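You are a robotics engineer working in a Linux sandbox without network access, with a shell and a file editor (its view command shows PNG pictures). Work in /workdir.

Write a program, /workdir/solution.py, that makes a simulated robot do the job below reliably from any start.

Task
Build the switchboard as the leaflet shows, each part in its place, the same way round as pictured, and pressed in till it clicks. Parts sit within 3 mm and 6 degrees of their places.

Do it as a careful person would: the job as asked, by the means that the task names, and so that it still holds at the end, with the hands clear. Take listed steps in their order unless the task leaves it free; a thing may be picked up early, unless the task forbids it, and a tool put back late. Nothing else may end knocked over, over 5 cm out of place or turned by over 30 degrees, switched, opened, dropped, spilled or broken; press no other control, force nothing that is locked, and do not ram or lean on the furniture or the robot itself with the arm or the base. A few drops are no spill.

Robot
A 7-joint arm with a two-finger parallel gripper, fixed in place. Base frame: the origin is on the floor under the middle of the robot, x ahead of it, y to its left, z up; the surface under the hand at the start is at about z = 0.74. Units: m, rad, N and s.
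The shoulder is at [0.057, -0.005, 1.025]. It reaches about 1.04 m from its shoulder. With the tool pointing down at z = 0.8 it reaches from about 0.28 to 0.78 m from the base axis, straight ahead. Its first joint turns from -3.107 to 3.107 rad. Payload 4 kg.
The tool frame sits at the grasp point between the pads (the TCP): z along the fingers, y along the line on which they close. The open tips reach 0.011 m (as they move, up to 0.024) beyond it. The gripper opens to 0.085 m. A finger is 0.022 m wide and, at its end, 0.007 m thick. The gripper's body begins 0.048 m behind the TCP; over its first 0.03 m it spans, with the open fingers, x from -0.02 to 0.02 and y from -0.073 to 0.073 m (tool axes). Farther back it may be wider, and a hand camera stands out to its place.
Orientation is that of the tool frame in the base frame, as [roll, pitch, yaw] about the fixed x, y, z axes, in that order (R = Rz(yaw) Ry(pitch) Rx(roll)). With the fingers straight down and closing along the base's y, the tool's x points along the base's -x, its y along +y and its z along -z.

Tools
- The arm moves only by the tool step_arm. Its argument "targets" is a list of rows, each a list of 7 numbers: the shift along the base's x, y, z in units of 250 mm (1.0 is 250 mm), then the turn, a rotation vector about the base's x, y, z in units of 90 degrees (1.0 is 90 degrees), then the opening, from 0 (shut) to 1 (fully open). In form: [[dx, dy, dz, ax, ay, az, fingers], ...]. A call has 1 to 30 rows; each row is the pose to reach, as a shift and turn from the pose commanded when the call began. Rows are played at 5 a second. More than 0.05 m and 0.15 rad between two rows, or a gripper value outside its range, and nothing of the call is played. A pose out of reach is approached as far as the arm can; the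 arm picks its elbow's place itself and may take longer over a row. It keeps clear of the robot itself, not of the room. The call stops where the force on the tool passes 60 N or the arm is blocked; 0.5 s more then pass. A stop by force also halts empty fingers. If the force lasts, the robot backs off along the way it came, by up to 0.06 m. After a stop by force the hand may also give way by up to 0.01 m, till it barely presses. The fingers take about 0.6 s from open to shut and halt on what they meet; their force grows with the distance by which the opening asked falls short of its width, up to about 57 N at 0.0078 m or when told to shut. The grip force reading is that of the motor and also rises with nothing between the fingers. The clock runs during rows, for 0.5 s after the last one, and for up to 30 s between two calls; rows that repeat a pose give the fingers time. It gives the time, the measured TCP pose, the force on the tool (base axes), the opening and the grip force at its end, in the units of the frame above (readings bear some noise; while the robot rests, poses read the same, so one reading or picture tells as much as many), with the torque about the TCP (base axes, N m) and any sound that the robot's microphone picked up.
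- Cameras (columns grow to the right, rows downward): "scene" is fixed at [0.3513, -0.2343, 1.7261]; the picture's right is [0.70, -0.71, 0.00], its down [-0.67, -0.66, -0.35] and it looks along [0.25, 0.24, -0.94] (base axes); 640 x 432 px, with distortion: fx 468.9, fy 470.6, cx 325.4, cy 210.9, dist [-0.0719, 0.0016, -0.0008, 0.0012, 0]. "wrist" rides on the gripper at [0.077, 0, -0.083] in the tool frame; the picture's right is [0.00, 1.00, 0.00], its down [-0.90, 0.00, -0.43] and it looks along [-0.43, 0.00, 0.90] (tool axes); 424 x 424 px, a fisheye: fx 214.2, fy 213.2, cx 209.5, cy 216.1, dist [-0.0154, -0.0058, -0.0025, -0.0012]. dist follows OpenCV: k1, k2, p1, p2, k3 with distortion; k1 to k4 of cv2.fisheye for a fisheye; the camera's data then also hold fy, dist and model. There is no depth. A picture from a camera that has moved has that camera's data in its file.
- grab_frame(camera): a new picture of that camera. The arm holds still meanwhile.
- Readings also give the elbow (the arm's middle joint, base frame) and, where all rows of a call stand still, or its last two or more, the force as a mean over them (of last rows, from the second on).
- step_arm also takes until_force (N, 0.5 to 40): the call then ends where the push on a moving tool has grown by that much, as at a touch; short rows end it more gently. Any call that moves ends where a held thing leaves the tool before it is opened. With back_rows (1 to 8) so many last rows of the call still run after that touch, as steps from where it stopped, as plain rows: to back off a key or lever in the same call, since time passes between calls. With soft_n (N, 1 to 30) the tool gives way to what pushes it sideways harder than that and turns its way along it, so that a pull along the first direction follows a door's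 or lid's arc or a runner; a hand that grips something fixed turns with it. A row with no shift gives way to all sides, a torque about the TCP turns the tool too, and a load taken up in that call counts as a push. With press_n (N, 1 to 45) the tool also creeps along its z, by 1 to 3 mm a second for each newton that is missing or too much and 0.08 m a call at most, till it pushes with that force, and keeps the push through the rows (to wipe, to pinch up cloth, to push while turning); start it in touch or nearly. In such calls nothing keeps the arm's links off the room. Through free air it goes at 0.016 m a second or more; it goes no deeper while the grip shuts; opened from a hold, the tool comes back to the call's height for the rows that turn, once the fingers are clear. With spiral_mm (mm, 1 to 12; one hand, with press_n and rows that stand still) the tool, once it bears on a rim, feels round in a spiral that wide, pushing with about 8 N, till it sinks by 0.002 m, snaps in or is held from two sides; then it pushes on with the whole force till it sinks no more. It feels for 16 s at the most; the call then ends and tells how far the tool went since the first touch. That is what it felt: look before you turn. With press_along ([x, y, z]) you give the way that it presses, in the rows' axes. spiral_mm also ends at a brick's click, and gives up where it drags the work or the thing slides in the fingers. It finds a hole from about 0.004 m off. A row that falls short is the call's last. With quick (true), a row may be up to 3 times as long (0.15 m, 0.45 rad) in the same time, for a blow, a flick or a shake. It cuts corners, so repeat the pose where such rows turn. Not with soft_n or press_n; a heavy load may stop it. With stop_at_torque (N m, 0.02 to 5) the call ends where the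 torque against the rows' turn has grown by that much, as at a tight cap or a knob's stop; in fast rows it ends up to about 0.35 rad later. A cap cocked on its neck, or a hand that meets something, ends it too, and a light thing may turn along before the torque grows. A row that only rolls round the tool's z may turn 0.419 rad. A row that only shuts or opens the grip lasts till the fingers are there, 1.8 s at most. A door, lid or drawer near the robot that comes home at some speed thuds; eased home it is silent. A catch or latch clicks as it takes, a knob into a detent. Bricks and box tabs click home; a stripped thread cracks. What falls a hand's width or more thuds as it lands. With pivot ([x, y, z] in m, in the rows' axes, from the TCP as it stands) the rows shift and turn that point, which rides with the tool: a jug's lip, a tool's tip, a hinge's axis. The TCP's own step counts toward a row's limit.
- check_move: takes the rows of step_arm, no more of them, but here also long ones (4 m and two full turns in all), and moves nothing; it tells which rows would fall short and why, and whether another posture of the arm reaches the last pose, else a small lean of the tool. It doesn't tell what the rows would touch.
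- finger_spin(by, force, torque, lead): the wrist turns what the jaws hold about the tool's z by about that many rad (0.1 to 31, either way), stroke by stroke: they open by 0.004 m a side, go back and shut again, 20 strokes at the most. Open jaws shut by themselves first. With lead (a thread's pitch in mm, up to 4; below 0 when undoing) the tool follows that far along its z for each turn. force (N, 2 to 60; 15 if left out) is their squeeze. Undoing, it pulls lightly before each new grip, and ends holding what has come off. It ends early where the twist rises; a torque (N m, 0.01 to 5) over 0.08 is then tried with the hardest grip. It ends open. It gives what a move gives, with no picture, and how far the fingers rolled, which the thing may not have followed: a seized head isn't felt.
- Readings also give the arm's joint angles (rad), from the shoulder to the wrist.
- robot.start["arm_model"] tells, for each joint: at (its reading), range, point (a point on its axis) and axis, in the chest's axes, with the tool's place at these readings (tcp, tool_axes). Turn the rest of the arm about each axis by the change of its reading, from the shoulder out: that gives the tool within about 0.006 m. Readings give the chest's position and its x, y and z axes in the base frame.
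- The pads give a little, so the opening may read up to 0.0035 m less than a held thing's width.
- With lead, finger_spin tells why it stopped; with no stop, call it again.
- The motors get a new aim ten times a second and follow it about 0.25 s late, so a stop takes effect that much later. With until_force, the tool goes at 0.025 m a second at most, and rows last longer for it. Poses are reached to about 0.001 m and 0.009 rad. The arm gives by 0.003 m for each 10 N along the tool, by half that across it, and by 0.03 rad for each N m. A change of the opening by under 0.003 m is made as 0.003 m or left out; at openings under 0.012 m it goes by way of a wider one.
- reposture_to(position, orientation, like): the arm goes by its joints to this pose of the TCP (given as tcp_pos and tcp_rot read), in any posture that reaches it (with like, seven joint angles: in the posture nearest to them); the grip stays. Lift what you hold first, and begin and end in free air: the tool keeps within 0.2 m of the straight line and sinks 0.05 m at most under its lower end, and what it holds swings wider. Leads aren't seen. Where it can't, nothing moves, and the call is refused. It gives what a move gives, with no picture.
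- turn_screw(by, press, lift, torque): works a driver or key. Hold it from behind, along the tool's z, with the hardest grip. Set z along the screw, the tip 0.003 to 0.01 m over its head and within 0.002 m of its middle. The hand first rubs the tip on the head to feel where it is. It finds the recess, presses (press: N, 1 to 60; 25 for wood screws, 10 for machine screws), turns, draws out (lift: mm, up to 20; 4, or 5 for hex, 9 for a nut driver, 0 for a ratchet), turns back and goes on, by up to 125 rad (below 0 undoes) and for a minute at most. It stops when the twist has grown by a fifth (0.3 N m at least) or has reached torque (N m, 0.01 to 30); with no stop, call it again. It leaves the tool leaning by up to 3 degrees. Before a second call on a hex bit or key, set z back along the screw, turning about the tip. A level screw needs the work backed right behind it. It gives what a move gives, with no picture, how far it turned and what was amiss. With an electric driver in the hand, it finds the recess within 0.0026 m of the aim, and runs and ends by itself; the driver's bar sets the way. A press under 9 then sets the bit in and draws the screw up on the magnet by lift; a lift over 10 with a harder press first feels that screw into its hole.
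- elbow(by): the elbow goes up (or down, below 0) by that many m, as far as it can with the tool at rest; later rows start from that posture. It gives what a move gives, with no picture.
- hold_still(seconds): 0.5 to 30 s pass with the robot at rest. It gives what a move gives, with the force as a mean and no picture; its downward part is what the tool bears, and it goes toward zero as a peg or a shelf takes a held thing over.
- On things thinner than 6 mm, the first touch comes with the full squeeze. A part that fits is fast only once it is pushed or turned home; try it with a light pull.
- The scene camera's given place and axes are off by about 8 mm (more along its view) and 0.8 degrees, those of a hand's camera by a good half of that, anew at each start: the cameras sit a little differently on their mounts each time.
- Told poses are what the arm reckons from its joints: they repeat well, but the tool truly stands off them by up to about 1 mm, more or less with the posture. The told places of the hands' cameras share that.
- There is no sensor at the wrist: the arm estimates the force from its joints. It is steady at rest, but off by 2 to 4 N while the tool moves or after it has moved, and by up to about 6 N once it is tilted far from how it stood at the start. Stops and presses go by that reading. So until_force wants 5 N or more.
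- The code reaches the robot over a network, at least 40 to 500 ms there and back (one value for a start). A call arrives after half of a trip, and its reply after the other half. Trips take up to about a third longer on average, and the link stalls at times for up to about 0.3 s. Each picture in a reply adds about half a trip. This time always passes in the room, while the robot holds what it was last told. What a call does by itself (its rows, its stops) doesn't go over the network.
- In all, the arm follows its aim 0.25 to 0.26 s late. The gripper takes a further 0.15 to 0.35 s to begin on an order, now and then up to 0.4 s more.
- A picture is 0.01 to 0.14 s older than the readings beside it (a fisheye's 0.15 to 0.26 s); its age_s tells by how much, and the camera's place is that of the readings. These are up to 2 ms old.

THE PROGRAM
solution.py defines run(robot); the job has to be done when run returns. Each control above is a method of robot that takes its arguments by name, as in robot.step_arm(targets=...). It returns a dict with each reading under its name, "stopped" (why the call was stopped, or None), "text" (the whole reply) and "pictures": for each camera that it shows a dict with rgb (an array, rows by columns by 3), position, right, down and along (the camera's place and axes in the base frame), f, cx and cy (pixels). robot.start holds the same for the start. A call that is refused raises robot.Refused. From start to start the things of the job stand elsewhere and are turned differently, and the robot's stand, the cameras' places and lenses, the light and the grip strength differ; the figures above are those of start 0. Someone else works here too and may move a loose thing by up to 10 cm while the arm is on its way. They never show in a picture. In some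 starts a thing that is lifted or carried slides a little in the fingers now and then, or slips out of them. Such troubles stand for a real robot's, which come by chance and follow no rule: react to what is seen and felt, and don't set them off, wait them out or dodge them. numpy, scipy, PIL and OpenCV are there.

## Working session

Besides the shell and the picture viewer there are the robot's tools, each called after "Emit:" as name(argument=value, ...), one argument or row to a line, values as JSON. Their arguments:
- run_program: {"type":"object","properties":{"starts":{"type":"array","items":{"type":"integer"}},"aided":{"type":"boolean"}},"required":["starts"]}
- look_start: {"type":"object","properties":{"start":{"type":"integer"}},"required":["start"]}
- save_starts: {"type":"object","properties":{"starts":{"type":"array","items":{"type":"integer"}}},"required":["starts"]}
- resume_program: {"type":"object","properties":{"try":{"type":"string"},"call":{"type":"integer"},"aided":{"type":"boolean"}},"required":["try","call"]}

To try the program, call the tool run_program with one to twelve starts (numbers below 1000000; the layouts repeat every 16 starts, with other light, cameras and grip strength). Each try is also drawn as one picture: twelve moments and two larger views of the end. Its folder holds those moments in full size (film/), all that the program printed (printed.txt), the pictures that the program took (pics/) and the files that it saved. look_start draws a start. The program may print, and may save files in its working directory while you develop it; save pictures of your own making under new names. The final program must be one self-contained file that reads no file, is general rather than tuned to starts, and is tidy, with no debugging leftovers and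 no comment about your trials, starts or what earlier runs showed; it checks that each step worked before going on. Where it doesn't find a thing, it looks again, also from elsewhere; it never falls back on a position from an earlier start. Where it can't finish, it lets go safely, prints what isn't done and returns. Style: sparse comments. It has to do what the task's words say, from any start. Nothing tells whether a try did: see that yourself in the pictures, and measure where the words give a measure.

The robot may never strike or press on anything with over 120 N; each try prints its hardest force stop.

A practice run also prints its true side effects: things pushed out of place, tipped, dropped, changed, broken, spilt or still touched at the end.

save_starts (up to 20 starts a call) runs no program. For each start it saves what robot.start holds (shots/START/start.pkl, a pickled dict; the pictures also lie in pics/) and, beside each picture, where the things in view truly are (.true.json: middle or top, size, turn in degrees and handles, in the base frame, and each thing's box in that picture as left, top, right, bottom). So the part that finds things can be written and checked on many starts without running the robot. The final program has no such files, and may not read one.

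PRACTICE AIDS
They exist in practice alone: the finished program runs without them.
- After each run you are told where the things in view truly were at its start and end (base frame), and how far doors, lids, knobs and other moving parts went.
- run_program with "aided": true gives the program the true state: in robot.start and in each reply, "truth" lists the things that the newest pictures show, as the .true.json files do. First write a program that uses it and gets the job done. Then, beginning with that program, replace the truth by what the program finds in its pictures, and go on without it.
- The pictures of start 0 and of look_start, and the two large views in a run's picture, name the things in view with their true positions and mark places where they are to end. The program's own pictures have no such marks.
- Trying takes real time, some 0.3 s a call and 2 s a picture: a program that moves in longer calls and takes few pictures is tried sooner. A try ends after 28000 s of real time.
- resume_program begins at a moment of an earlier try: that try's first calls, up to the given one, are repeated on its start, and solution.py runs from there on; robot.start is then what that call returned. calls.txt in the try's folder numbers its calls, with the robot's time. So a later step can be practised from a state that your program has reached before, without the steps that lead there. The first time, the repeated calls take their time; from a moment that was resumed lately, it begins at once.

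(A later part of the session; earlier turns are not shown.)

View /workdir/v/g0.png

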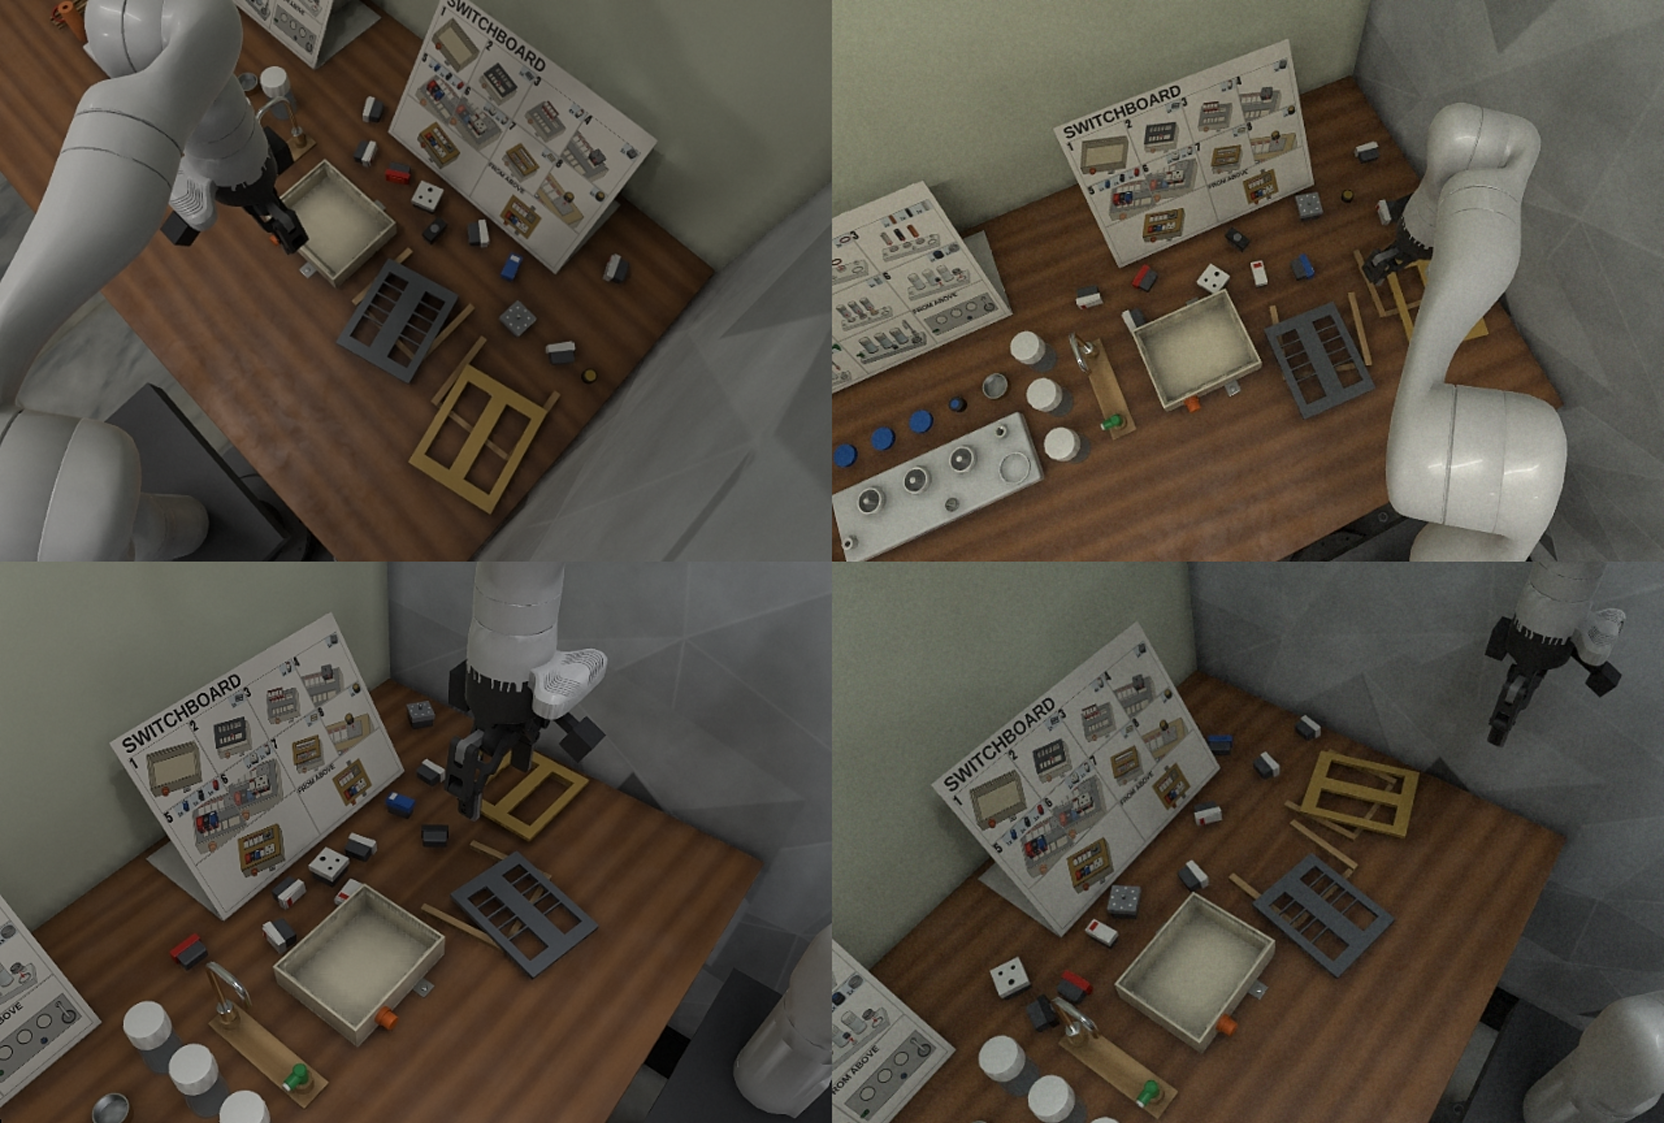

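View /workdir/v/g1.png

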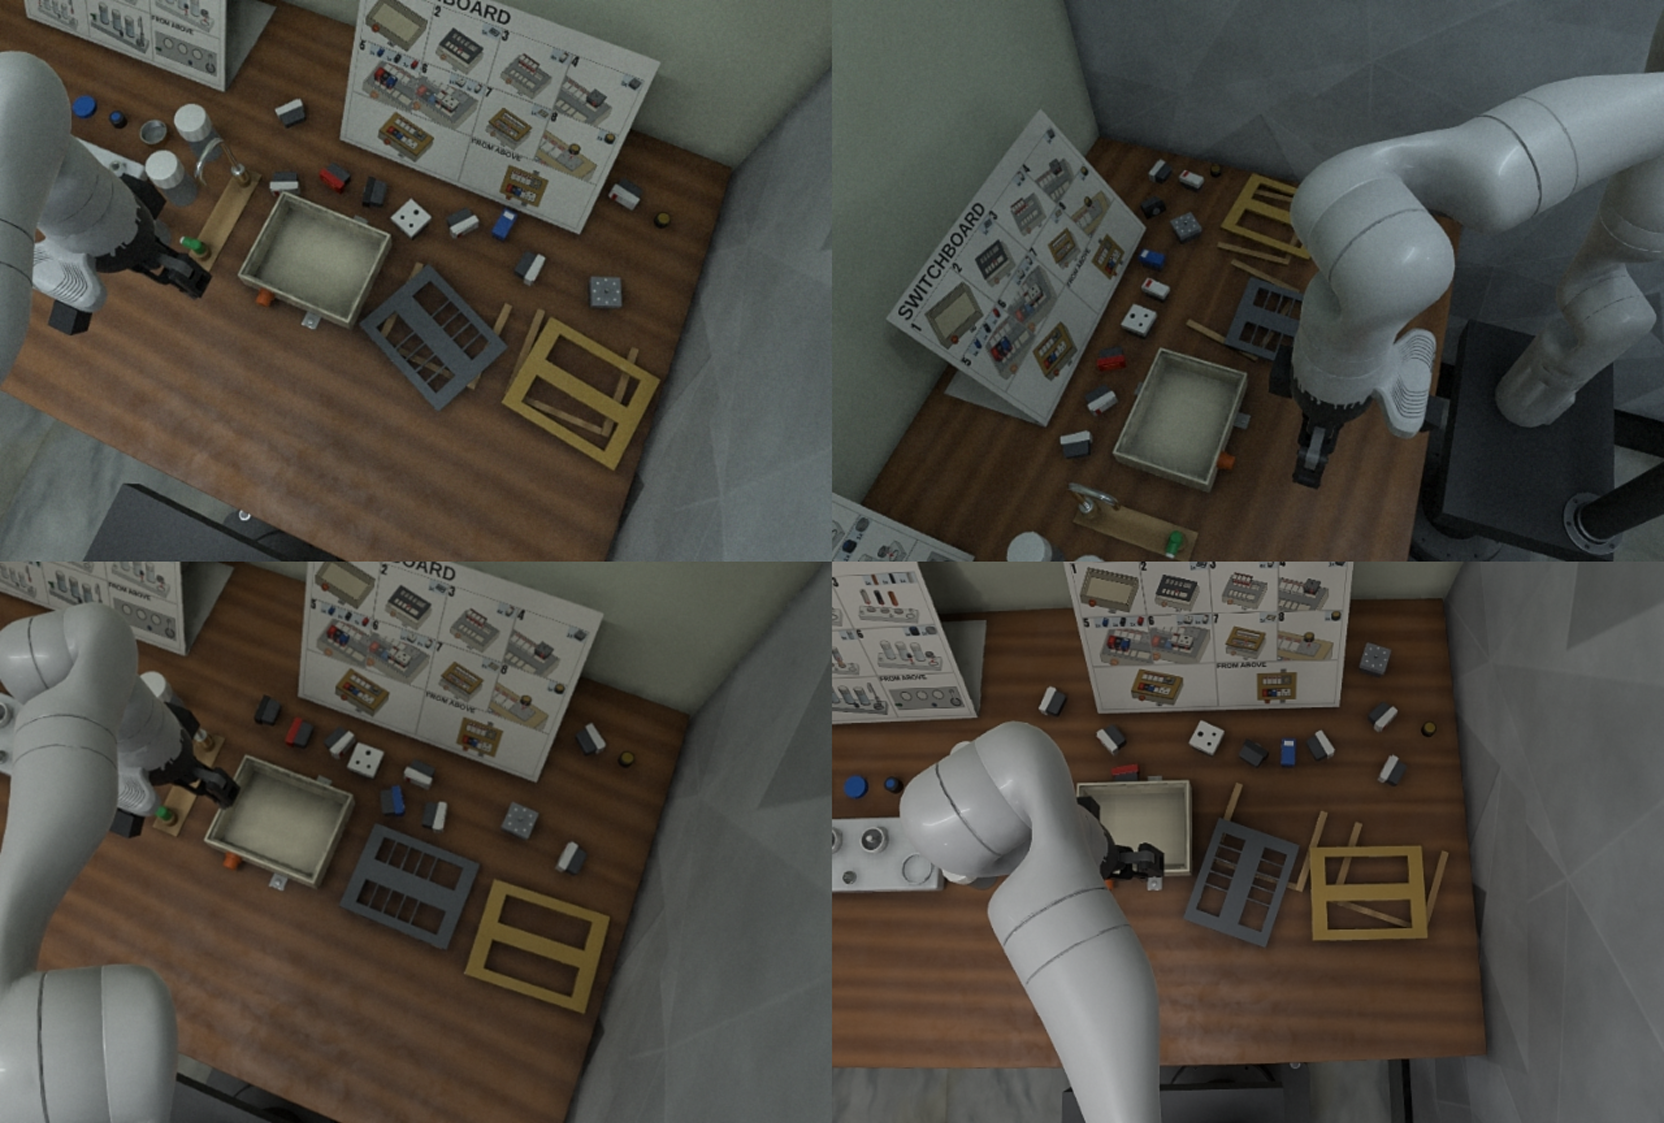

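View /workdir/v/g2.png

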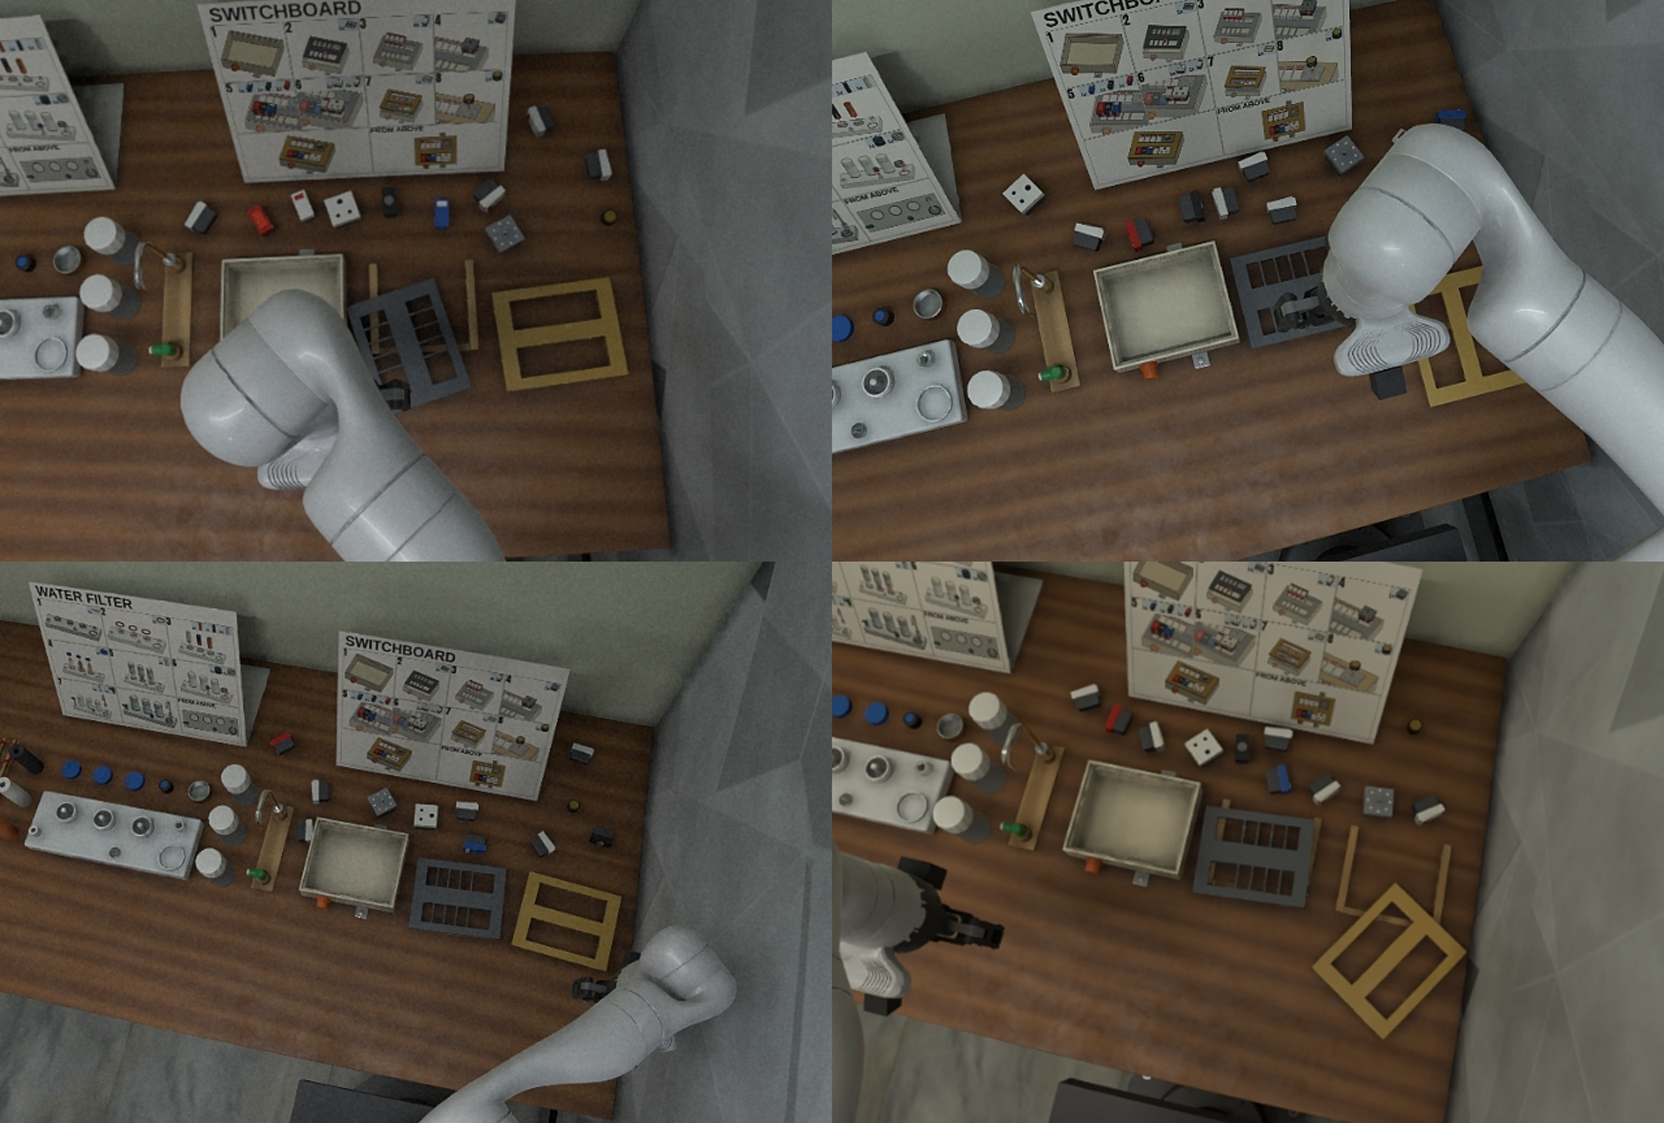

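View /workdir/v/g3.png

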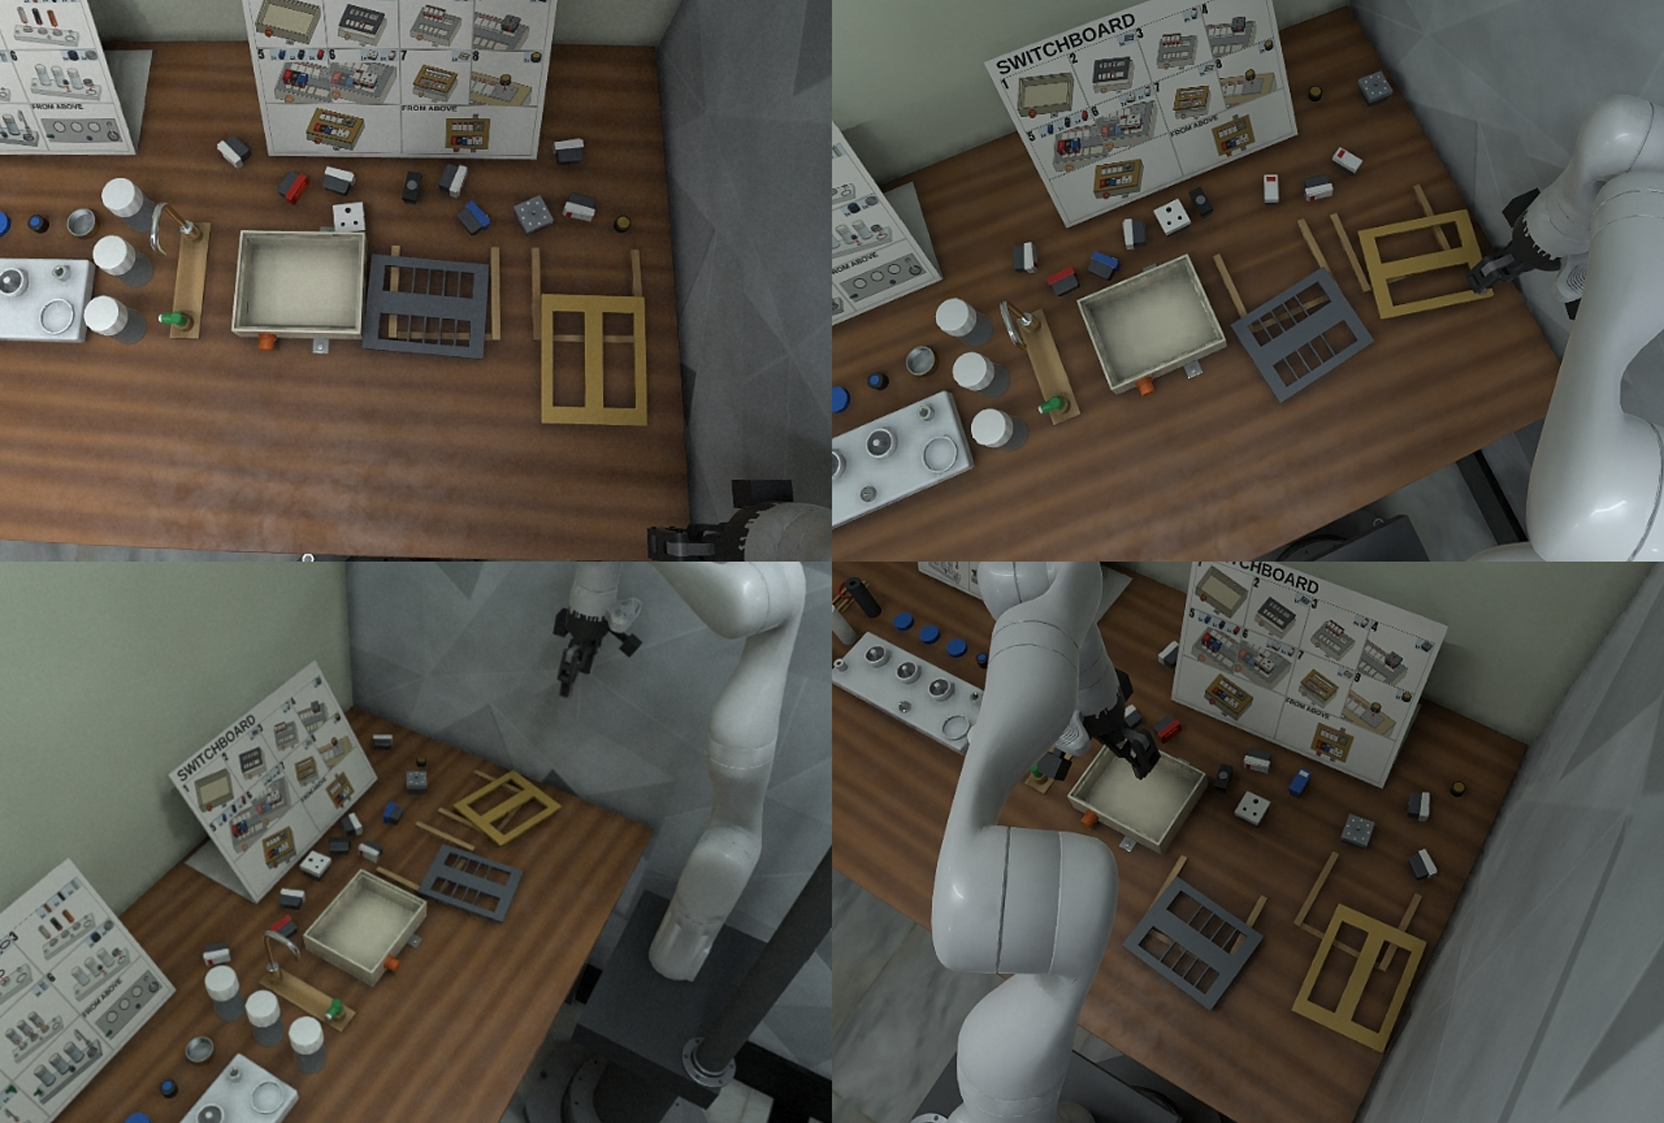

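```bash
cd /workdir; python3 - <<'E'
import json,pickle
for s in range(16):
    t=json.load(open(f'/workdir/shots/{s}/pics/000_scene.true.json'))['things']
    t2=json.load(open(f'/workdir/shots/{s}/pics/000_wrist.true.json'))['things']
    for o in t2:
        if not any(o['centre']==p['centre'] for p in t): t.append(o)
    print('==',s, '; '.join(f"{o['name'][:6]} {o['centre'][0]:.2f},{o['centre'][1]:.2f} y{o['yaw']:.0f} t{o['tilt']}" for o in t))
E
```

```text
== 0 module 0.53,-0.01 y-165 t0; light  0.72,0.27 y113 t85; light  0.80,0.32 y-60 t85; light  0.75,-0.00 y137 t85; light  0.68,-0.25 y-131 t85; fan di 0.67,-0.16 y-93 t0; pilot  0.74,0.19 y31 t85; fuse m 0.69,0.06 y-88 t0; bell p 0.74,-0.09 y-72 t0; light  0.87,-0.22 y-71 t85; socket 0.73,0.11 y-71 t0; dimmer 0.69,-0.31 y-91 t0; cover  0.49,-0.24 y12 t4; plate  0.57,-0.01 y-90 t0; inlet  0.52,0.38 y-90 t0
== 1 module 0.47,-0.09 y178 t3; light  0.76,0.24 y-10 t85; light  0.67,0.18 y-88 t85; light  0.66,-0.06 y-102 t0; light  0.67,-0.35 y-104 t85; fan di 0.74,-0.21 y-14 t0; pilot  0.74,0.13 y-143 t85; fuse m 0.74,-0.06 y-64 t0; bell p 0.64,-0.14 y84 t85; light  0.80,-0.38 y172 t85; socket 0.68,0.02 y-150 t0; dimmer 0.73,-0.30 y-23 t0; cover  0.48,-0.34 y169 t4; plate  0.51,-0.11 y-105 t0; plate  0.55,-0.32 y-97 t0
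== 2 module 0.45,-0.02 y169 t5; light  0.70,0.24 y-103 t85; light  0.75,0.17 y0 t85; light  0.67,0.13 y10 t0; light  0.72,0.04 y102 t85; fan di 0.86,-0.28 y-126 t0; pilot  0.78,0.34 y176 t85; fuse m 0.65,-0.06 y128 t85; bell p 0.73,-0.07 y-78 t0; light  0.74,-0.17 y85 t85; socket 0.73,0.10 y-82 t0; dimmer 0.71,-0.26 y72 t0; cover  0.59,-0.24 y-92 t0; plate  0.51,-0.02 y-83 t0; inlet  0.52,0.38 y-90 t0
== 3 module 0.47,-0.09 y170 t4; light  0.73,0.14 y-86 t0; light  0.68,-0.03 y70 t85; light  0.74,-0.15 y-39 t85; light  0.70,-0.42 y72 t85; fan di 0.74,0.07 y-60 t0; pilot  0.71,0.22 y95 t85; fuse m 0.72,0.28 y66 t85; bell p 0.82,-0.29 y123 t85; light  0.72,-0.30 y66 t85; socket 0.79,0.27 y65 t0; dimmer 0.89,-0.30 y-76 t0; cover  0.54,-0.33 y16 t0; plate  0.57,-0.32 y-90 t0; plate  0.55,-0.13 y-99 t0
== 4 module 0.54,-0.11 y66 t0; light  0.67,0.21 y24 t85; light  0.79,0.26 y-131 t85; light  0.72,-0.08 y51 t85; light  0.70,-0.20 y82 t85; fan di 0.70,-0.32 y-69 t0; pilot  0.72,0.14 y-15 t85; fuse m 0.71,0.07 y-78 t85; bell p 0.74,-0.14 y-96 t0; light  0.88,-0.30 y-13 t85; socket 0.69,-0.01 y-111 t0; dimmer 0.86,-0.37 y-179 t0; cover  0.55,-0.34 y82 t0; inlet  0.52,0.28 y-90 t0; filter 0.51,0.36 y90 t0; filter 0.62,0.27 y-90 t0
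== 5 module 0.47,-0.01 y179 t5; light  0.72,0.29 y119 t85; light  0.72,0.21 y-38 t85; light  0.71,-0.01 y-98 t0; light  0.82,-0.28 y170 t85; fan di 0.71,-0.15 y48 t0; pilot  0.73,0.14 y-62 t85; fuse m 0.80,-0.19 y-39 t85; bell p 0.74,-0.07 y-92 t0; light  0.74,-0.27 y-100 t0; socket 0.71,0.06 y-95 t0; dimmer 0.71,-0.33 y175 t0; cover  0.55,-0.25 y173 t3; inlet  0.52,0.38 y-90 t0; filter 0.51,0.46 y90 t0; fittin 0.58,0.37 y-90 t0
== 6 module 0.56,-0.12 y-91 t0; light  0.73,0.07 y68 t85; light  0.73,-0.07 y-5 t85; light  0.67,-0.12 y98 t85; light  0.69,-0.34 y-99 t85; fan di 0.71,-0.25 y87 t0; pilot  0.72,0.14 y-88 t85; fuse m 0.74,0.20 y-87 t85; bell p 0.67,-0.05 y118 t85; light  0.89,-0.31 y136 t85; socket 0.71,0.01 y-90 t0; dimmer 0.88,-0.37 y135 t0; cover  0.54,-0.34 y-87 t0; inlet  0.52,0.28 y-90 t0; filter 0.62,0.27 y-90 t0; fittin 0.58,0.27 y-90 t0
== 7 module 0.49,-0.07 y159 t4; light  0.81,0.25 y-114 t85; light  0.74,0.14 y-51 t85; light  0.71,-0.21 y116 t85; light  0.77,-0.32 y42 t85; fan di 0.87,-0.31 y-20 t0; pilot  0.67,0.12 y-172 t85; fuse m 0.70,-0.10 y146 t85; bell p 0.70,-0.16 y-94 t0; light  0.67,-0.33 y-122 t85; socket 0.73,-0.02 y-27 t0; dimmer 0.74,-0.40 y-117 t0; cover  0.46,-0.28 y-91 t0; inlet  0.52,0.28 y-90 t0; plate  0.56,-0.12 y-110 t0; filter 0.62,0.27 y-90 t0
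== 8 module 0.51,0.01 y-164 t3; light  0.73,0.34 y-122 t85; light  0.74,0.17 y-70 t0; light  0.74,-0.12 y37 t85; light  0.87,-0.22 y-73 t85; fan di 0.68,-0.14 y-154 t0; pilot  0.71,0.24 y-59 t0; fuse m 0.74,0.04 y-87 t0; bell p 0.71,-0.05 y-93 t0; light  0.79,-0.30 y94 t85; socket 0.73,0.11 y-72 t0; dimmer 0.70,-0.31 y6 t0; cover  0.52,-0.21 y-85 t0; plate  0.57,-0.01 y-90 t0; inlet  0.52,0.38 y-90 t0
== 9 module 0.55,0.01 y-91 t0; light  0.76,0.02 y-173 t85; light  0.71,0.29 y149 t85; light  0.71,0.08 y-89 t85; light  0.73,-0.22 y-53 t0; fan di 0.74,-0.12 y-69 t0; pilot  0.70,0.22 y-84 t85; fuse m 0.72,0.13 y90 t85; bell p 0.76,-0.31 y167 t85; light  0.68,-0.01 y177 t85; socket 0.80,0.38 y-148 t0; dimmer 0.63,-0.29 y23 t0; cover  0.43,-0.22 y179 t5; plate  0.55,0.01 y-91 t0; plate  0.51,-0.22 y-104 t0
== 10 module 0.55,-0.01 y-87 t0; light  0.71,0.31 y-76 t85; light  0.63,0.32 y103 t85; light  0.73,0.01 y-177 t85; light  0.90,-0.21 y170 t85; fan di 0.71,0.17 y130 t0; pilot  0.81,0.41 y-138 t85; fuse m 0.73,-0.27 y-7 t85; bell p 0.67,-0.02 y2 t85; light  0.69,-0.15 y131 t85; socket 0.70,0.08 y-174 t0; dimmer 0.78,-0.21 y139 t0; cover  0.55,-0.22 y-95 t0; plate  0.55,-0.22 y-95 t0; plate  0.55,-0.01 y-87 t0
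== 11 module 0.56,0.00 y94 t0; light  0.77,0.34 y-150 t85; light  0.72,0.21 y116 t85; light  0.76,0.01 y-178 t85; light  0.69,-0.08 y47 t85; fan di 0.68,-0.17 y-85 t0; pilot  0.74,0.27 y-99 t85; fuse m 0.73,0.06 y-80 t0; bell p 0.69,-0.01 y111 t85; light  0.69,-0.25 y35 t85; socket 0.71,0.12 y137 t0; dimmer 0.83,-0.21 y-47 t0; cover  0.45,-0.23 y146 t3; inlet  0.52,0.38 y-90 t0; filter 0.51,0.46 y90 t0; filter 0.60,0.46 y90 t0
== 12 module 0.55,-0.08 y86 t3; light  0.74,0.06 y162 t85; light  0.79,0.22 y-44 t85; light  0.75,-0.12 y69 t85; light  0.80,-0.30 y-173 t85; fan di 0.69,-0.24 y26 t0; pilot  0.73,0.13 y61 t85; fuse m 0.73,-0.06 y-101 t0; bell p 0.69,-0.15 y129 t85; light  0.71,-0.31 y-15 t85; socket 0.68,0.04 y-82 t0; dimmer 0.68,-0.38 y3 t0; cover  0.47,-0.32 y-1 t5
== 13 module 0.47,-0.10 y-81 t5; light  0.76,0.25 y72 t85; light  0.73,0.07 y-108 t85; light  0.70,-0.16 y-113 t0; light  0.70,-0.30 y-58 t0; fan di 0.81,-0.41 y0 t0; pilot  0.70,0.20 y-177 t85; fuse m 0.73,-0.05 y-86 t0; bell p 0.70,0.14 y131 t85; light  0.68,-0.23 y-11 t85; socket 0.72,0.01 y-86 t0; dimmer 0.85,-0.31 y140 t0; cover  0.49,-0.33 y-103 t3; plate  0.55,-0.31 y-94 t0; plate  0.57,-0.11 y-90 t0
== 14 module 0.46,0.05 y-171 t3; light  0.78,0.44 y-45 t85; light  0.74,0.27 y111 t85; light  0.75,0.05 y54 t85; light  0.85,-0.21 y121 t85; fan di 0.70,-0.13 y-57 t0; pilot  0.70,0.33 y168 t85; fuse m 0.74,0.11 y124 t85; bell p 0.70,-0.03 y-168 t85; light  0.68,0.08 y-90 t85; socket 0.74,0.18 y-86 t0; dimmer 0.73,-0.21 y-9 t0; cover  0.50,-0.18 y71 t0; plate  0.55,-0.17 y-92 t0
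== 15 module 0.40,-0.01 y84 t0; light  0.85,0.31 y-102 t85; light  0.69,0.30 y-106 t85; light  0.73,0.05 y12 t85; light  0.69,-0.28 y139 t85; fan di 0.69,-0.16 y-82 t0; pilot  0.71,0.23 y71 t85; fuse m 0.67,0.09 y-76 t0; bell p 0.72,-0.03 y-90 t0; light  0.79,-0.23 y108 t85; socket 0.64,0.01 y-89 t0; dimmer 0.85,-0.28 y31 t0; cover  0.48,-0.27 y4 t4; plate  0.45,-0.00 y-89 t0; inlet  0.52,0.38 y-90 t0; filter 0.62,0.37 y-90 t0
```

Emit:
look_start(
  start=0,
)

```text
time_s: 0.0
tcp_pos: [0.4476, 0.1061, 1.1025]
tcp_rot: [-3.141, 0.0, -3.142]
wrist_force: [0.0, 0.0, 0.0]
torque: [0.0, 0.0, 0.0]
grip_width: 0.0851
grasp_force: 0.1
joint angles: [-0.515, 0.428, -1.204, 1.41, 0.398, 1.569, 2.484]
elbow: [0.2029, -0.091, 1.4102]
chest position: [-0.0, -0.0, 1.0248]
chest axes: [[1.0, 0.0004, 0.0], [-0.0004, 1.0, 0.0], [0.0, 0.0, 1.0]]
pictures: runs/002_start0/pics/000_scene.png, runs/002_start0/pics/000_wrist.png
```

```bash
cd /workdir; cat > solution.py <<'E'
import numpy as np, pickle
from scipy.spatial.transform import Rotation as Rot

def run(robot):
    st = robot.start
    S = {'p': np.array(st['tcp_pos']), 'R': Rot.from_euler('xyz', st['tcp_rot']), 'n':0}
    def go(p, R, g=1.0):
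        p = np.array(p, float)
        d = p - S['p']; rv = (R * S['R'].inv()).as_rotvec()
        n = int(max(1, np.ceil(np.linalg.norm(d)/0.04), np.ceil(np.linalg.norm(rv)/0.13)))
        rows = [list(d*k/n/0.25)+list(rv*k/n/(np.pi/2))+[g] for k in range(1, n+1)]
        r = robot.step_arm(targets=rows+[rows[-1]])
        print(r['text'], list(r.keys()), list(r['pictures'].keys()))
        S['p'] = p; S['R'] = R
        return r
    def shot(name):
        r = robot.grab_frame(camera='wrist')
        print(r['text'], list(r.keys()))
        pickle.dump(r, open(name+'.pkl','wb'))
    D = Rot.from_euler('xyz', [np.pi,0,np.pi])
    r=robot.check_move(targets=[[1.5,0,-1,0,0,0,1]]); print(r)
    for i,(x,y,z,t) in enumerate([(0.70,0.0,0.95,25),(0.76,0.08,0.93,25),(0.76,-0.06,0.93,25),(0.74,-0.06,0.85,25),(0.74,0.10,0.85,25),(0.80,0.08,0.97,25),(0.80,-0.06,0.97,25)]):
        go([x,y,z], Rot.from_euler('y',-t,degrees=True)*D)
        shot(f'leaf{i}')
    go([0.6,0,1.0],D)
E
```

```text
(no output)
```

```bash
cd /workdir; cat > cam.py <<'E'
import numpy as np, cv2, pickle, json
def rays(c, uv):
    uv=np.asarray(uv,float).reshape(-1,1,2)
    K=np.array([[c['f'],0,c['cx']],[0,c.get('fy',c['f']),c['cy']],[0,0,1]])
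    D=np.array(c['dist'],float)
    if c['model']=='fisheye':
        x=(uv[:,0,0]-c['cx'])/c['f']; y=(uv[:,0,1]-c['cy'])/c['fy']
        td=np.hypot(x,y); t=td.copy()
        for _ in range(10):
            t2=t*t; t=td/(1+t2*(D[0]+t2*(D[1]+t2*(D[2]+t2*D[3]))))
        s=np.sin(t)/np.maximum(td,1e-9)
        d=np.stack([x*s,y*s,np.cos(t)],1)
    else:
        n=cv2.undistortPoints(uv,K,D)[:,0]
        d=np.c_[n,np.ones(len(n))]
    return d@np.array([c['right'],c['down'],c['along']])
def onz(c,uv,z):
    d=rays(c,uv); p=np.array(c['position'])
    return p+d*((z-p[2])/d[:,2:3])
def proj(c,P):
    P=np.asarray(P,float); sh=P.shape[:-1]
    q=(P.reshape(-1,3)-np.array(c['position']))@np.array([c['right'],c['down'],c['along']]).T
    D=c['dist']
    if c['model']=='fisheye':
        r=np.hypot(q[:,0],q[:,1]); t=np.arctan2(r,q[:,2]); t2=t*t
        s=t*(1+t2*(D[0]+t2*(D[1]+t2*(D[2]+t2*D[3]))))/np.maximum(r,1e-12)
        x,y=q[:,0]*s,q[:,1]*s
    else:
        a,b=q[:,0]/q[:,2],q[:,1]/q[:,2]; r2=a*a+b*b; k=1+r2*(D[0]+r2*(D[1]+r2*D[4]))
        x=a*k+2*D[2]*a*b+D[3]*(r2+2*a*a); y=b*k+D[2]*(r2+2*b*b)+2*D[3]*a*b
    return np.stack([c['f']*x+c['cx'],c['fy']*y+c['cy']],1).reshape(sh+(2,))
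def ortho(c,z,x0,x1,y0,y1,res):
    xs=np.arange(x1,x0,-res); ys=np.arange(y1,y0,-res)
    X,Y=np.meshgrid(xs,ys,indexing='ij')
    uv=proj(c,np.stack([X,Y,np.full_like(X,z)],-1)).astype(np.float32)
    return cv2.remap(c['rgb'],uv[...,0],uv[...,1],cv2.INTER_CUBIC)
def start(s): return pickle.load(open(f'/workdir/shots/{s}/start.pkl','rb'))
E
python3 - <<'E'
from cam import *
c=start(0)['pictures']['scene']
print(onz(c,[[299,101],[428,209],[548,209],[365,430],[78,224]],0.74))
for z in (0.9,0.95,1.0): print(onz(c,[[505,108]],z))
ims=[]
for s in (0,4,10,12):
    c=start(s)['pictures']['scene']
    im=ortho(c,0.74,0.2,1.1,-0.55,0.65,0.0015)[...,::-1].copy()
    for x in np.arange(0.2,1.1,0.1): 
        r=int((1.1-x)/0.0015); cv2.line(im,(0,r),(800,r),(0,255,255),1); cv2.putText(im,f'{x:.1f}',(0,r),0,0.5,(0,255,255))
    for y in np.arange(-0.5,0.65,0.1): 
        r=int((0.65-y)/0.0015); cv2.line(im,(r,0),(r,600),(0,255,255),1); cv2.putText(im,f'{y:.1f}',(r,15),0,0.5,(0,255,255))
    ims.append(im)
cv2.imwrite('v/o.png',np.vstack([np.hstack(ims[:2]),np.hstack(ims[2:])]))
E
```

```text
[[ 0.76999062  0.26703505  0.74      ]
 [ 0.77519953 -0.14220406  0.74      ]
 [ 0.968435   -0.33957336  0.74      ]
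 [ 0.34136584 -0.35134863  0.74      ]
 [ 0.19474743  0.39832312  0.74      ]]
[[ 0.98992396 -0.12891125  0.9       ]]
[[ 0.95127102 -0.13528994  0.95      ]]
[[ 0.91261807 -0.14166863  1.        ]]
```

View /workdir/v/o.png

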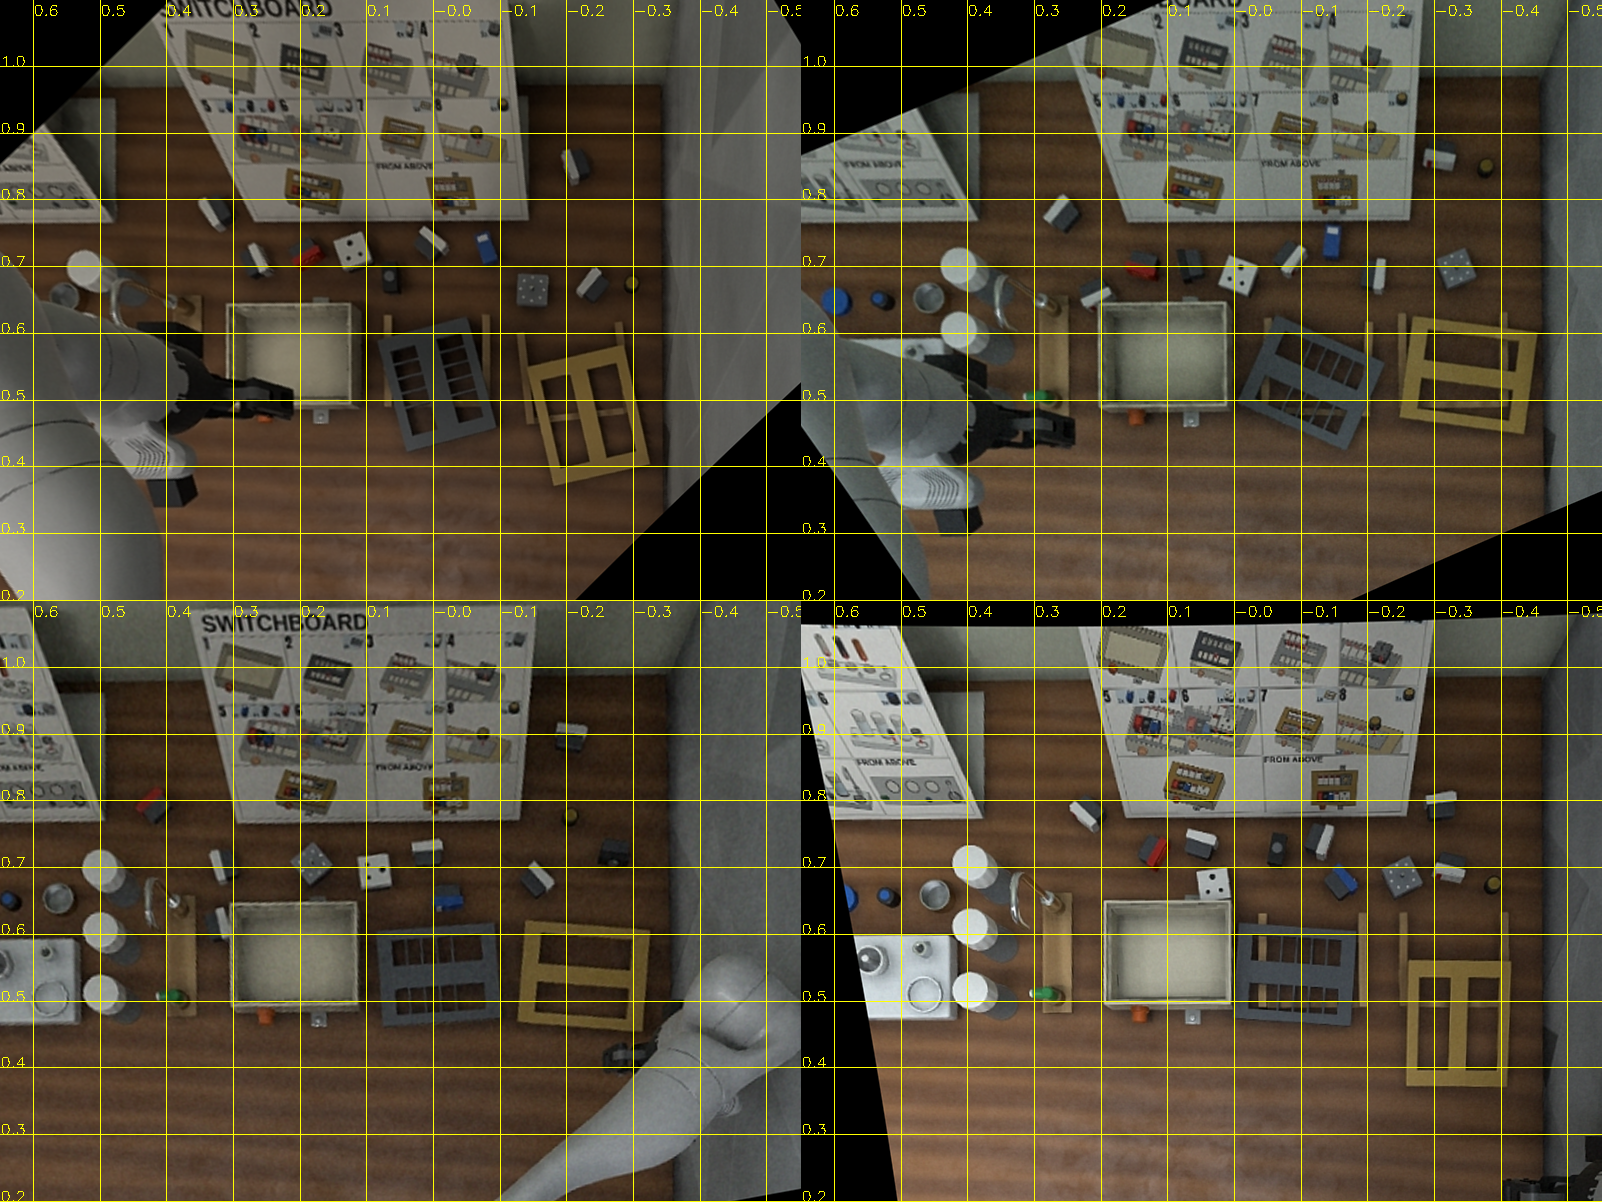

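```bash
cd /workdir; cat > solution.py <<'E'
import numpy as np, pickle
from scipy.spatial.transform import Rotation as Rot

def run(robot):
    st = robot.start
    S = {'p': np.array(st['tcp_pos']), 'R': Rot.from_euler('xyz', st['tcp_rot']), 'n':0}
    def go(p, R, g=1.0):
        p = np.array(p, float)
        d = p - S['p']; rv = (R * S['R'].inv()).as_rotvec()
        n = int(max(1, np.ceil(np.linalg.norm(d)/0.04), np.ceil(np.linalg.norm(rv)/0.13)))
        rows = [list(d*k/n/0.25)+list(rv*k/n/(np.pi/2))+[g] for k in range(1, n+1)]
        r = robot.step_arm(targets=rows+[rows[-1]])
        if S['n']<2: print(r['text'], list(r.keys()), list(r['pictures'].keys()))
        else: print(p, r['tcp_pos'], r['stopped'])
        S['n']+=1
        S['p'] = p; S['R'] = R
        return r
    def shot(name):
        r = robot.grab_frame(camera='wrist')
        if S['n']<2: print(r['text'], list(r.keys()))
        pickle.dump(r, open(name+'.pkl','wb'))
    D = Rot.from_euler('xyz', [np.pi,0,np.pi])
    r=robot.check_move(targets=[[1.5,0,-1,0,0,0,1]]); print(r)
    L=[(0.70,0.06,0.98,30),(0.81,-0.04,0.85,30),(0.81,0.16,0.85,30),(0.86,0.20,0.93,35),(0.86,0.11,0.93,35),(0.86,0.01,0.93,35),(0.86,-0.08,0.93,35),
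       (0.91,-0.08,1.0,40),(0.91,0.01,1.0,40),(0.91,0.11,1.0,40),(0.91,0.2,1.0,40),(0.7,0.2,0.95,0)]
    for i,(x,y,z,t) in enumerate(L):
        go([x,y,z], Rot.from_euler('y',-t,degrees=True)*D)
        shot(f'leaf{i}')
    L=[(0.60,0.2,0.86),(0.60,0.2,0.82),(0.57,-0.01,0.84),(0.57,-0.01,0.79),(0.52,-0.22,0.84),(0.70,-0.16,0.82),(0.75,-0.09,0.81),(0.75,0.0,0.81),(0.72,0.06,0.81),(0.75,0.11,0.81),(0.75,0.19,0.81),(0.74,0.265,0.81)]
    for i,p in enumerate(L):
        go(p, D)
        shot(f'part{i}')
    go([0.6,0,1.0],D)
E
```

```text
(no output)
```

Emit:
run_program(
  starts=[0],
  aided=true,
)

```text
start 0: the program ran to its end; ended at 55 s after 50 calls; force stops 0; side effects: none; picture: runs/003_start0/film.png
truly, at the start (base frame, m): module frame middle [0.534, -0.011, 0.754], turned -165.0 degrees; light switch module middle [0.723, 0.265, 0.751], turned 113.0 degrees; light switch module middle [0.799, 0.324, 0.751], turned -60.0 degrees; light switch module middle [0.748, -0.001, 0.751], turned 137.0 degrees; light switch module middle [0.683, -0.248, 0.751], turned -131.0 degrees; fan dimmer module middle [0.673, -0.157, 0.761], turned -93.0 degrees; pilot lamp module middle [0.736, 0.189, 0.751], turned 31.0 degrees; fuse module middle [0.693, 0.056, 0.757], turned -88.0 degrees; bell push module middle [0.736, -0.088, 0.757], turned -72.0 degrees; light switch module middle [0.867, -0.223, 0.751], turned -71.0 degrees; socket module middle [0.732, 0.111, 0.756], turned -71.0 degrees; dimmer knob middle [0.687, -0.307, 0.747], turned -91.0 degrees; cover plate middle [0.486, -0.24, 0.752], turned 12.0 degrees; plate rest middle [0.572, -0.01, 0.745], turned -90.0 degrees; inlet elbow middle [0.517, 0.382, 0.77], turned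 -90.0 degrees
truly, at the end (base frame, m): module frame middle [0.534, -0.011, 0.754], turned -165.0 degrees; light switch module middle [0.723, 0.265, 0.751], turned 113.0 degrees; light switch module middle [0.799, 0.324, 0.751], turned -60.0 degrees; light switch module middle [0.748, -0.001, 0.751], turned 137.0 degrees; light switch module middle [0.683, -0.248, 0.751], turned -131.0 degrees; fan dimmer module middle [0.673, -0.157, 0.761], turned -93.0 degrees; pilot lamp module middle [0.736, 0.189, 0.751], turned 31.0 degrees; fuse module middle [0.693, 0.056, 0.757], turned -88.0 degrees; bell push module middle [0.736, -0.088, 0.757], turned -72.0 degrees; light switch module middle [0.867, -0.223, 0.751], turned -71.0 degrees; socket module middle [0.732, 0.111, 0.756], turned -71.0 degrees; dimmer knob middle [0.687, -0.307, 0.747], turned -91.0 degrees; cover plate middle [0.486, -0.24, 0.752], turned 12.0 degrees; plate rest middle [0.572, -0.01, 0.745], turned -90.0 degrees; switchboard leaflet middle [0.884, 0.06, 0.873], turned -90.0 degrees; plate rest middle [0.552, -0.219, 0.745], turned -84.0 degrees
75, 0.79]}], 'pictures': {}}
time_s: 2.7
tcp_pos: [0.6998, 0.0596, 0.9795]
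tcp_rot: [3.138, 0.526, 3.139]
wrist_force: [-1.0, -1.2, -0.4]
torque: [0.1, -0.39, 0.08]
grip_width: 0.0851
grasp_force: 0.0
joint angles: [-0.396, 0.691, -0.899, 1.503, 0.951, 0.806, 2.342]
elbow: [0.301, -0.1089, 1.352]
joints allow a turn about the tool's z of: [6.283, -0.873]
chest position: [-0.0, -0.0, 1.0248]
chest axes: [[1.0, 0.0, 0.0], [0.0, 1.0, 0.0], [0.0, 0.0, 1.0]] ['stopped', 'text', 'time_s', 'tcp_pos', 'tcp_rot', 'wrist_force', 'torque', 'grip_width', 'grasp_force', 'joint angles', 'elbow', "joints allow a turn about the tool's z of", 'chest position', 'chest axes', 'truth', 'pictures'] []
taken ['stopped', 'text', 'taken', 'truth', 'pictures']
time_s: 5.2
tcp_pos: [0.8101, -0.0403, 0.8497]
tcp_rot: [3.141, 0.524, -3.142]
wrist_force: [1.4, -0.9, -0.9]
torque: [0.05, -0.01, 0.25]
grip_width: 0.0851
grasp_force: 0.1
joint angles: [-0.431, 1.059, -0.817, 1.208, 1.063, 0.71, 2.559]
elbow: [0.3881, -0.1589, 1.2339]
joints allow a turn about the tool's z of: [6.283, -0.524]
chest position: [-0.0, -0.0, 1.0248]
chest axes: [[1.0, 0.0, 0.0], [0.0, 1.0, 0.0], [0.0, 0.0, 1.0]] ['stopped', 'text', 'time_s', 'tcp_pos', 'tcp_rot', 'wrist_force', 'torque', 'grip_width', 'grasp_force', 'joint angles', 'elbow', "joints allow a turn about the tool's z of", 'chest position', 'chest axes', 'truth', 'pictures'] []
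[0.81 0.16 0.85] [0.8094, 0.1598, 0.8498] None
[0.86 0.2  0.93] [0.8605, 0.2004, 0.9306] None
[0.86 0.11 0.93] [0.8598, 0.1095, 0.9307] None
[0.86 0.01 0.93] [0.8602, 0.0098, 0.93] None
[ 0.86 -0.08  0.93] [0.8604, -0.0808, 0.9297] None
[ 0.91 -0.08  1.  ] [0.9102, -0.0802, 1.0007] None
[0.91 0.01 1.  ] [0.91, 0.0096, 1.0003] None
[0.91 0.11 1.  ] [0.9098, 0.1094, 0.9999] None
[0.91 0.2  1.  ] [0.9097, 0.1996, 1.0006] None
[0.7  0.2  0.95] [0.7003, 0.1997, 0.9511] None
[0.6  0.2  0.86] [0.6, 0.1993, 0.8606] None
[0.6  0.2  0.82] [0.6, 0.1996, 0.82] None
[ 0.57 -0.01  0.84] [0.5701, -0.0106, 0.8404] None
[ 0.57 -0.01  0.79] [0.5703, -0.0105, 0.7894] None
[ 0.52 -0.22  0.84] [0.5197, -0.221, 0.8397] None
[ 0.7  -0.16  0.82] [0.6999, -0.1596, 0.8199] None
[ 0.75 -0.09  0.81] [0.7496, -0.0901, 0.8095] None
[0.75 0.   0.81] [0.75, 0.0, 0.8102] None
[0.72 0.06 0.81] [0.7203, 0.0604, 0.8102] None
[0.75 0.11 0.81] [0.7502, 0.1097, 0.8098] None
[0.75 0.19 0.81] [0.7497, 0.1895, 0.8095] None
[0.74  0.265 0.81 ] [0.7396, 0.2644, 0.81] None
[0.6 0.  1. ] [0.5994, -0.0004, 1.0007] None
```

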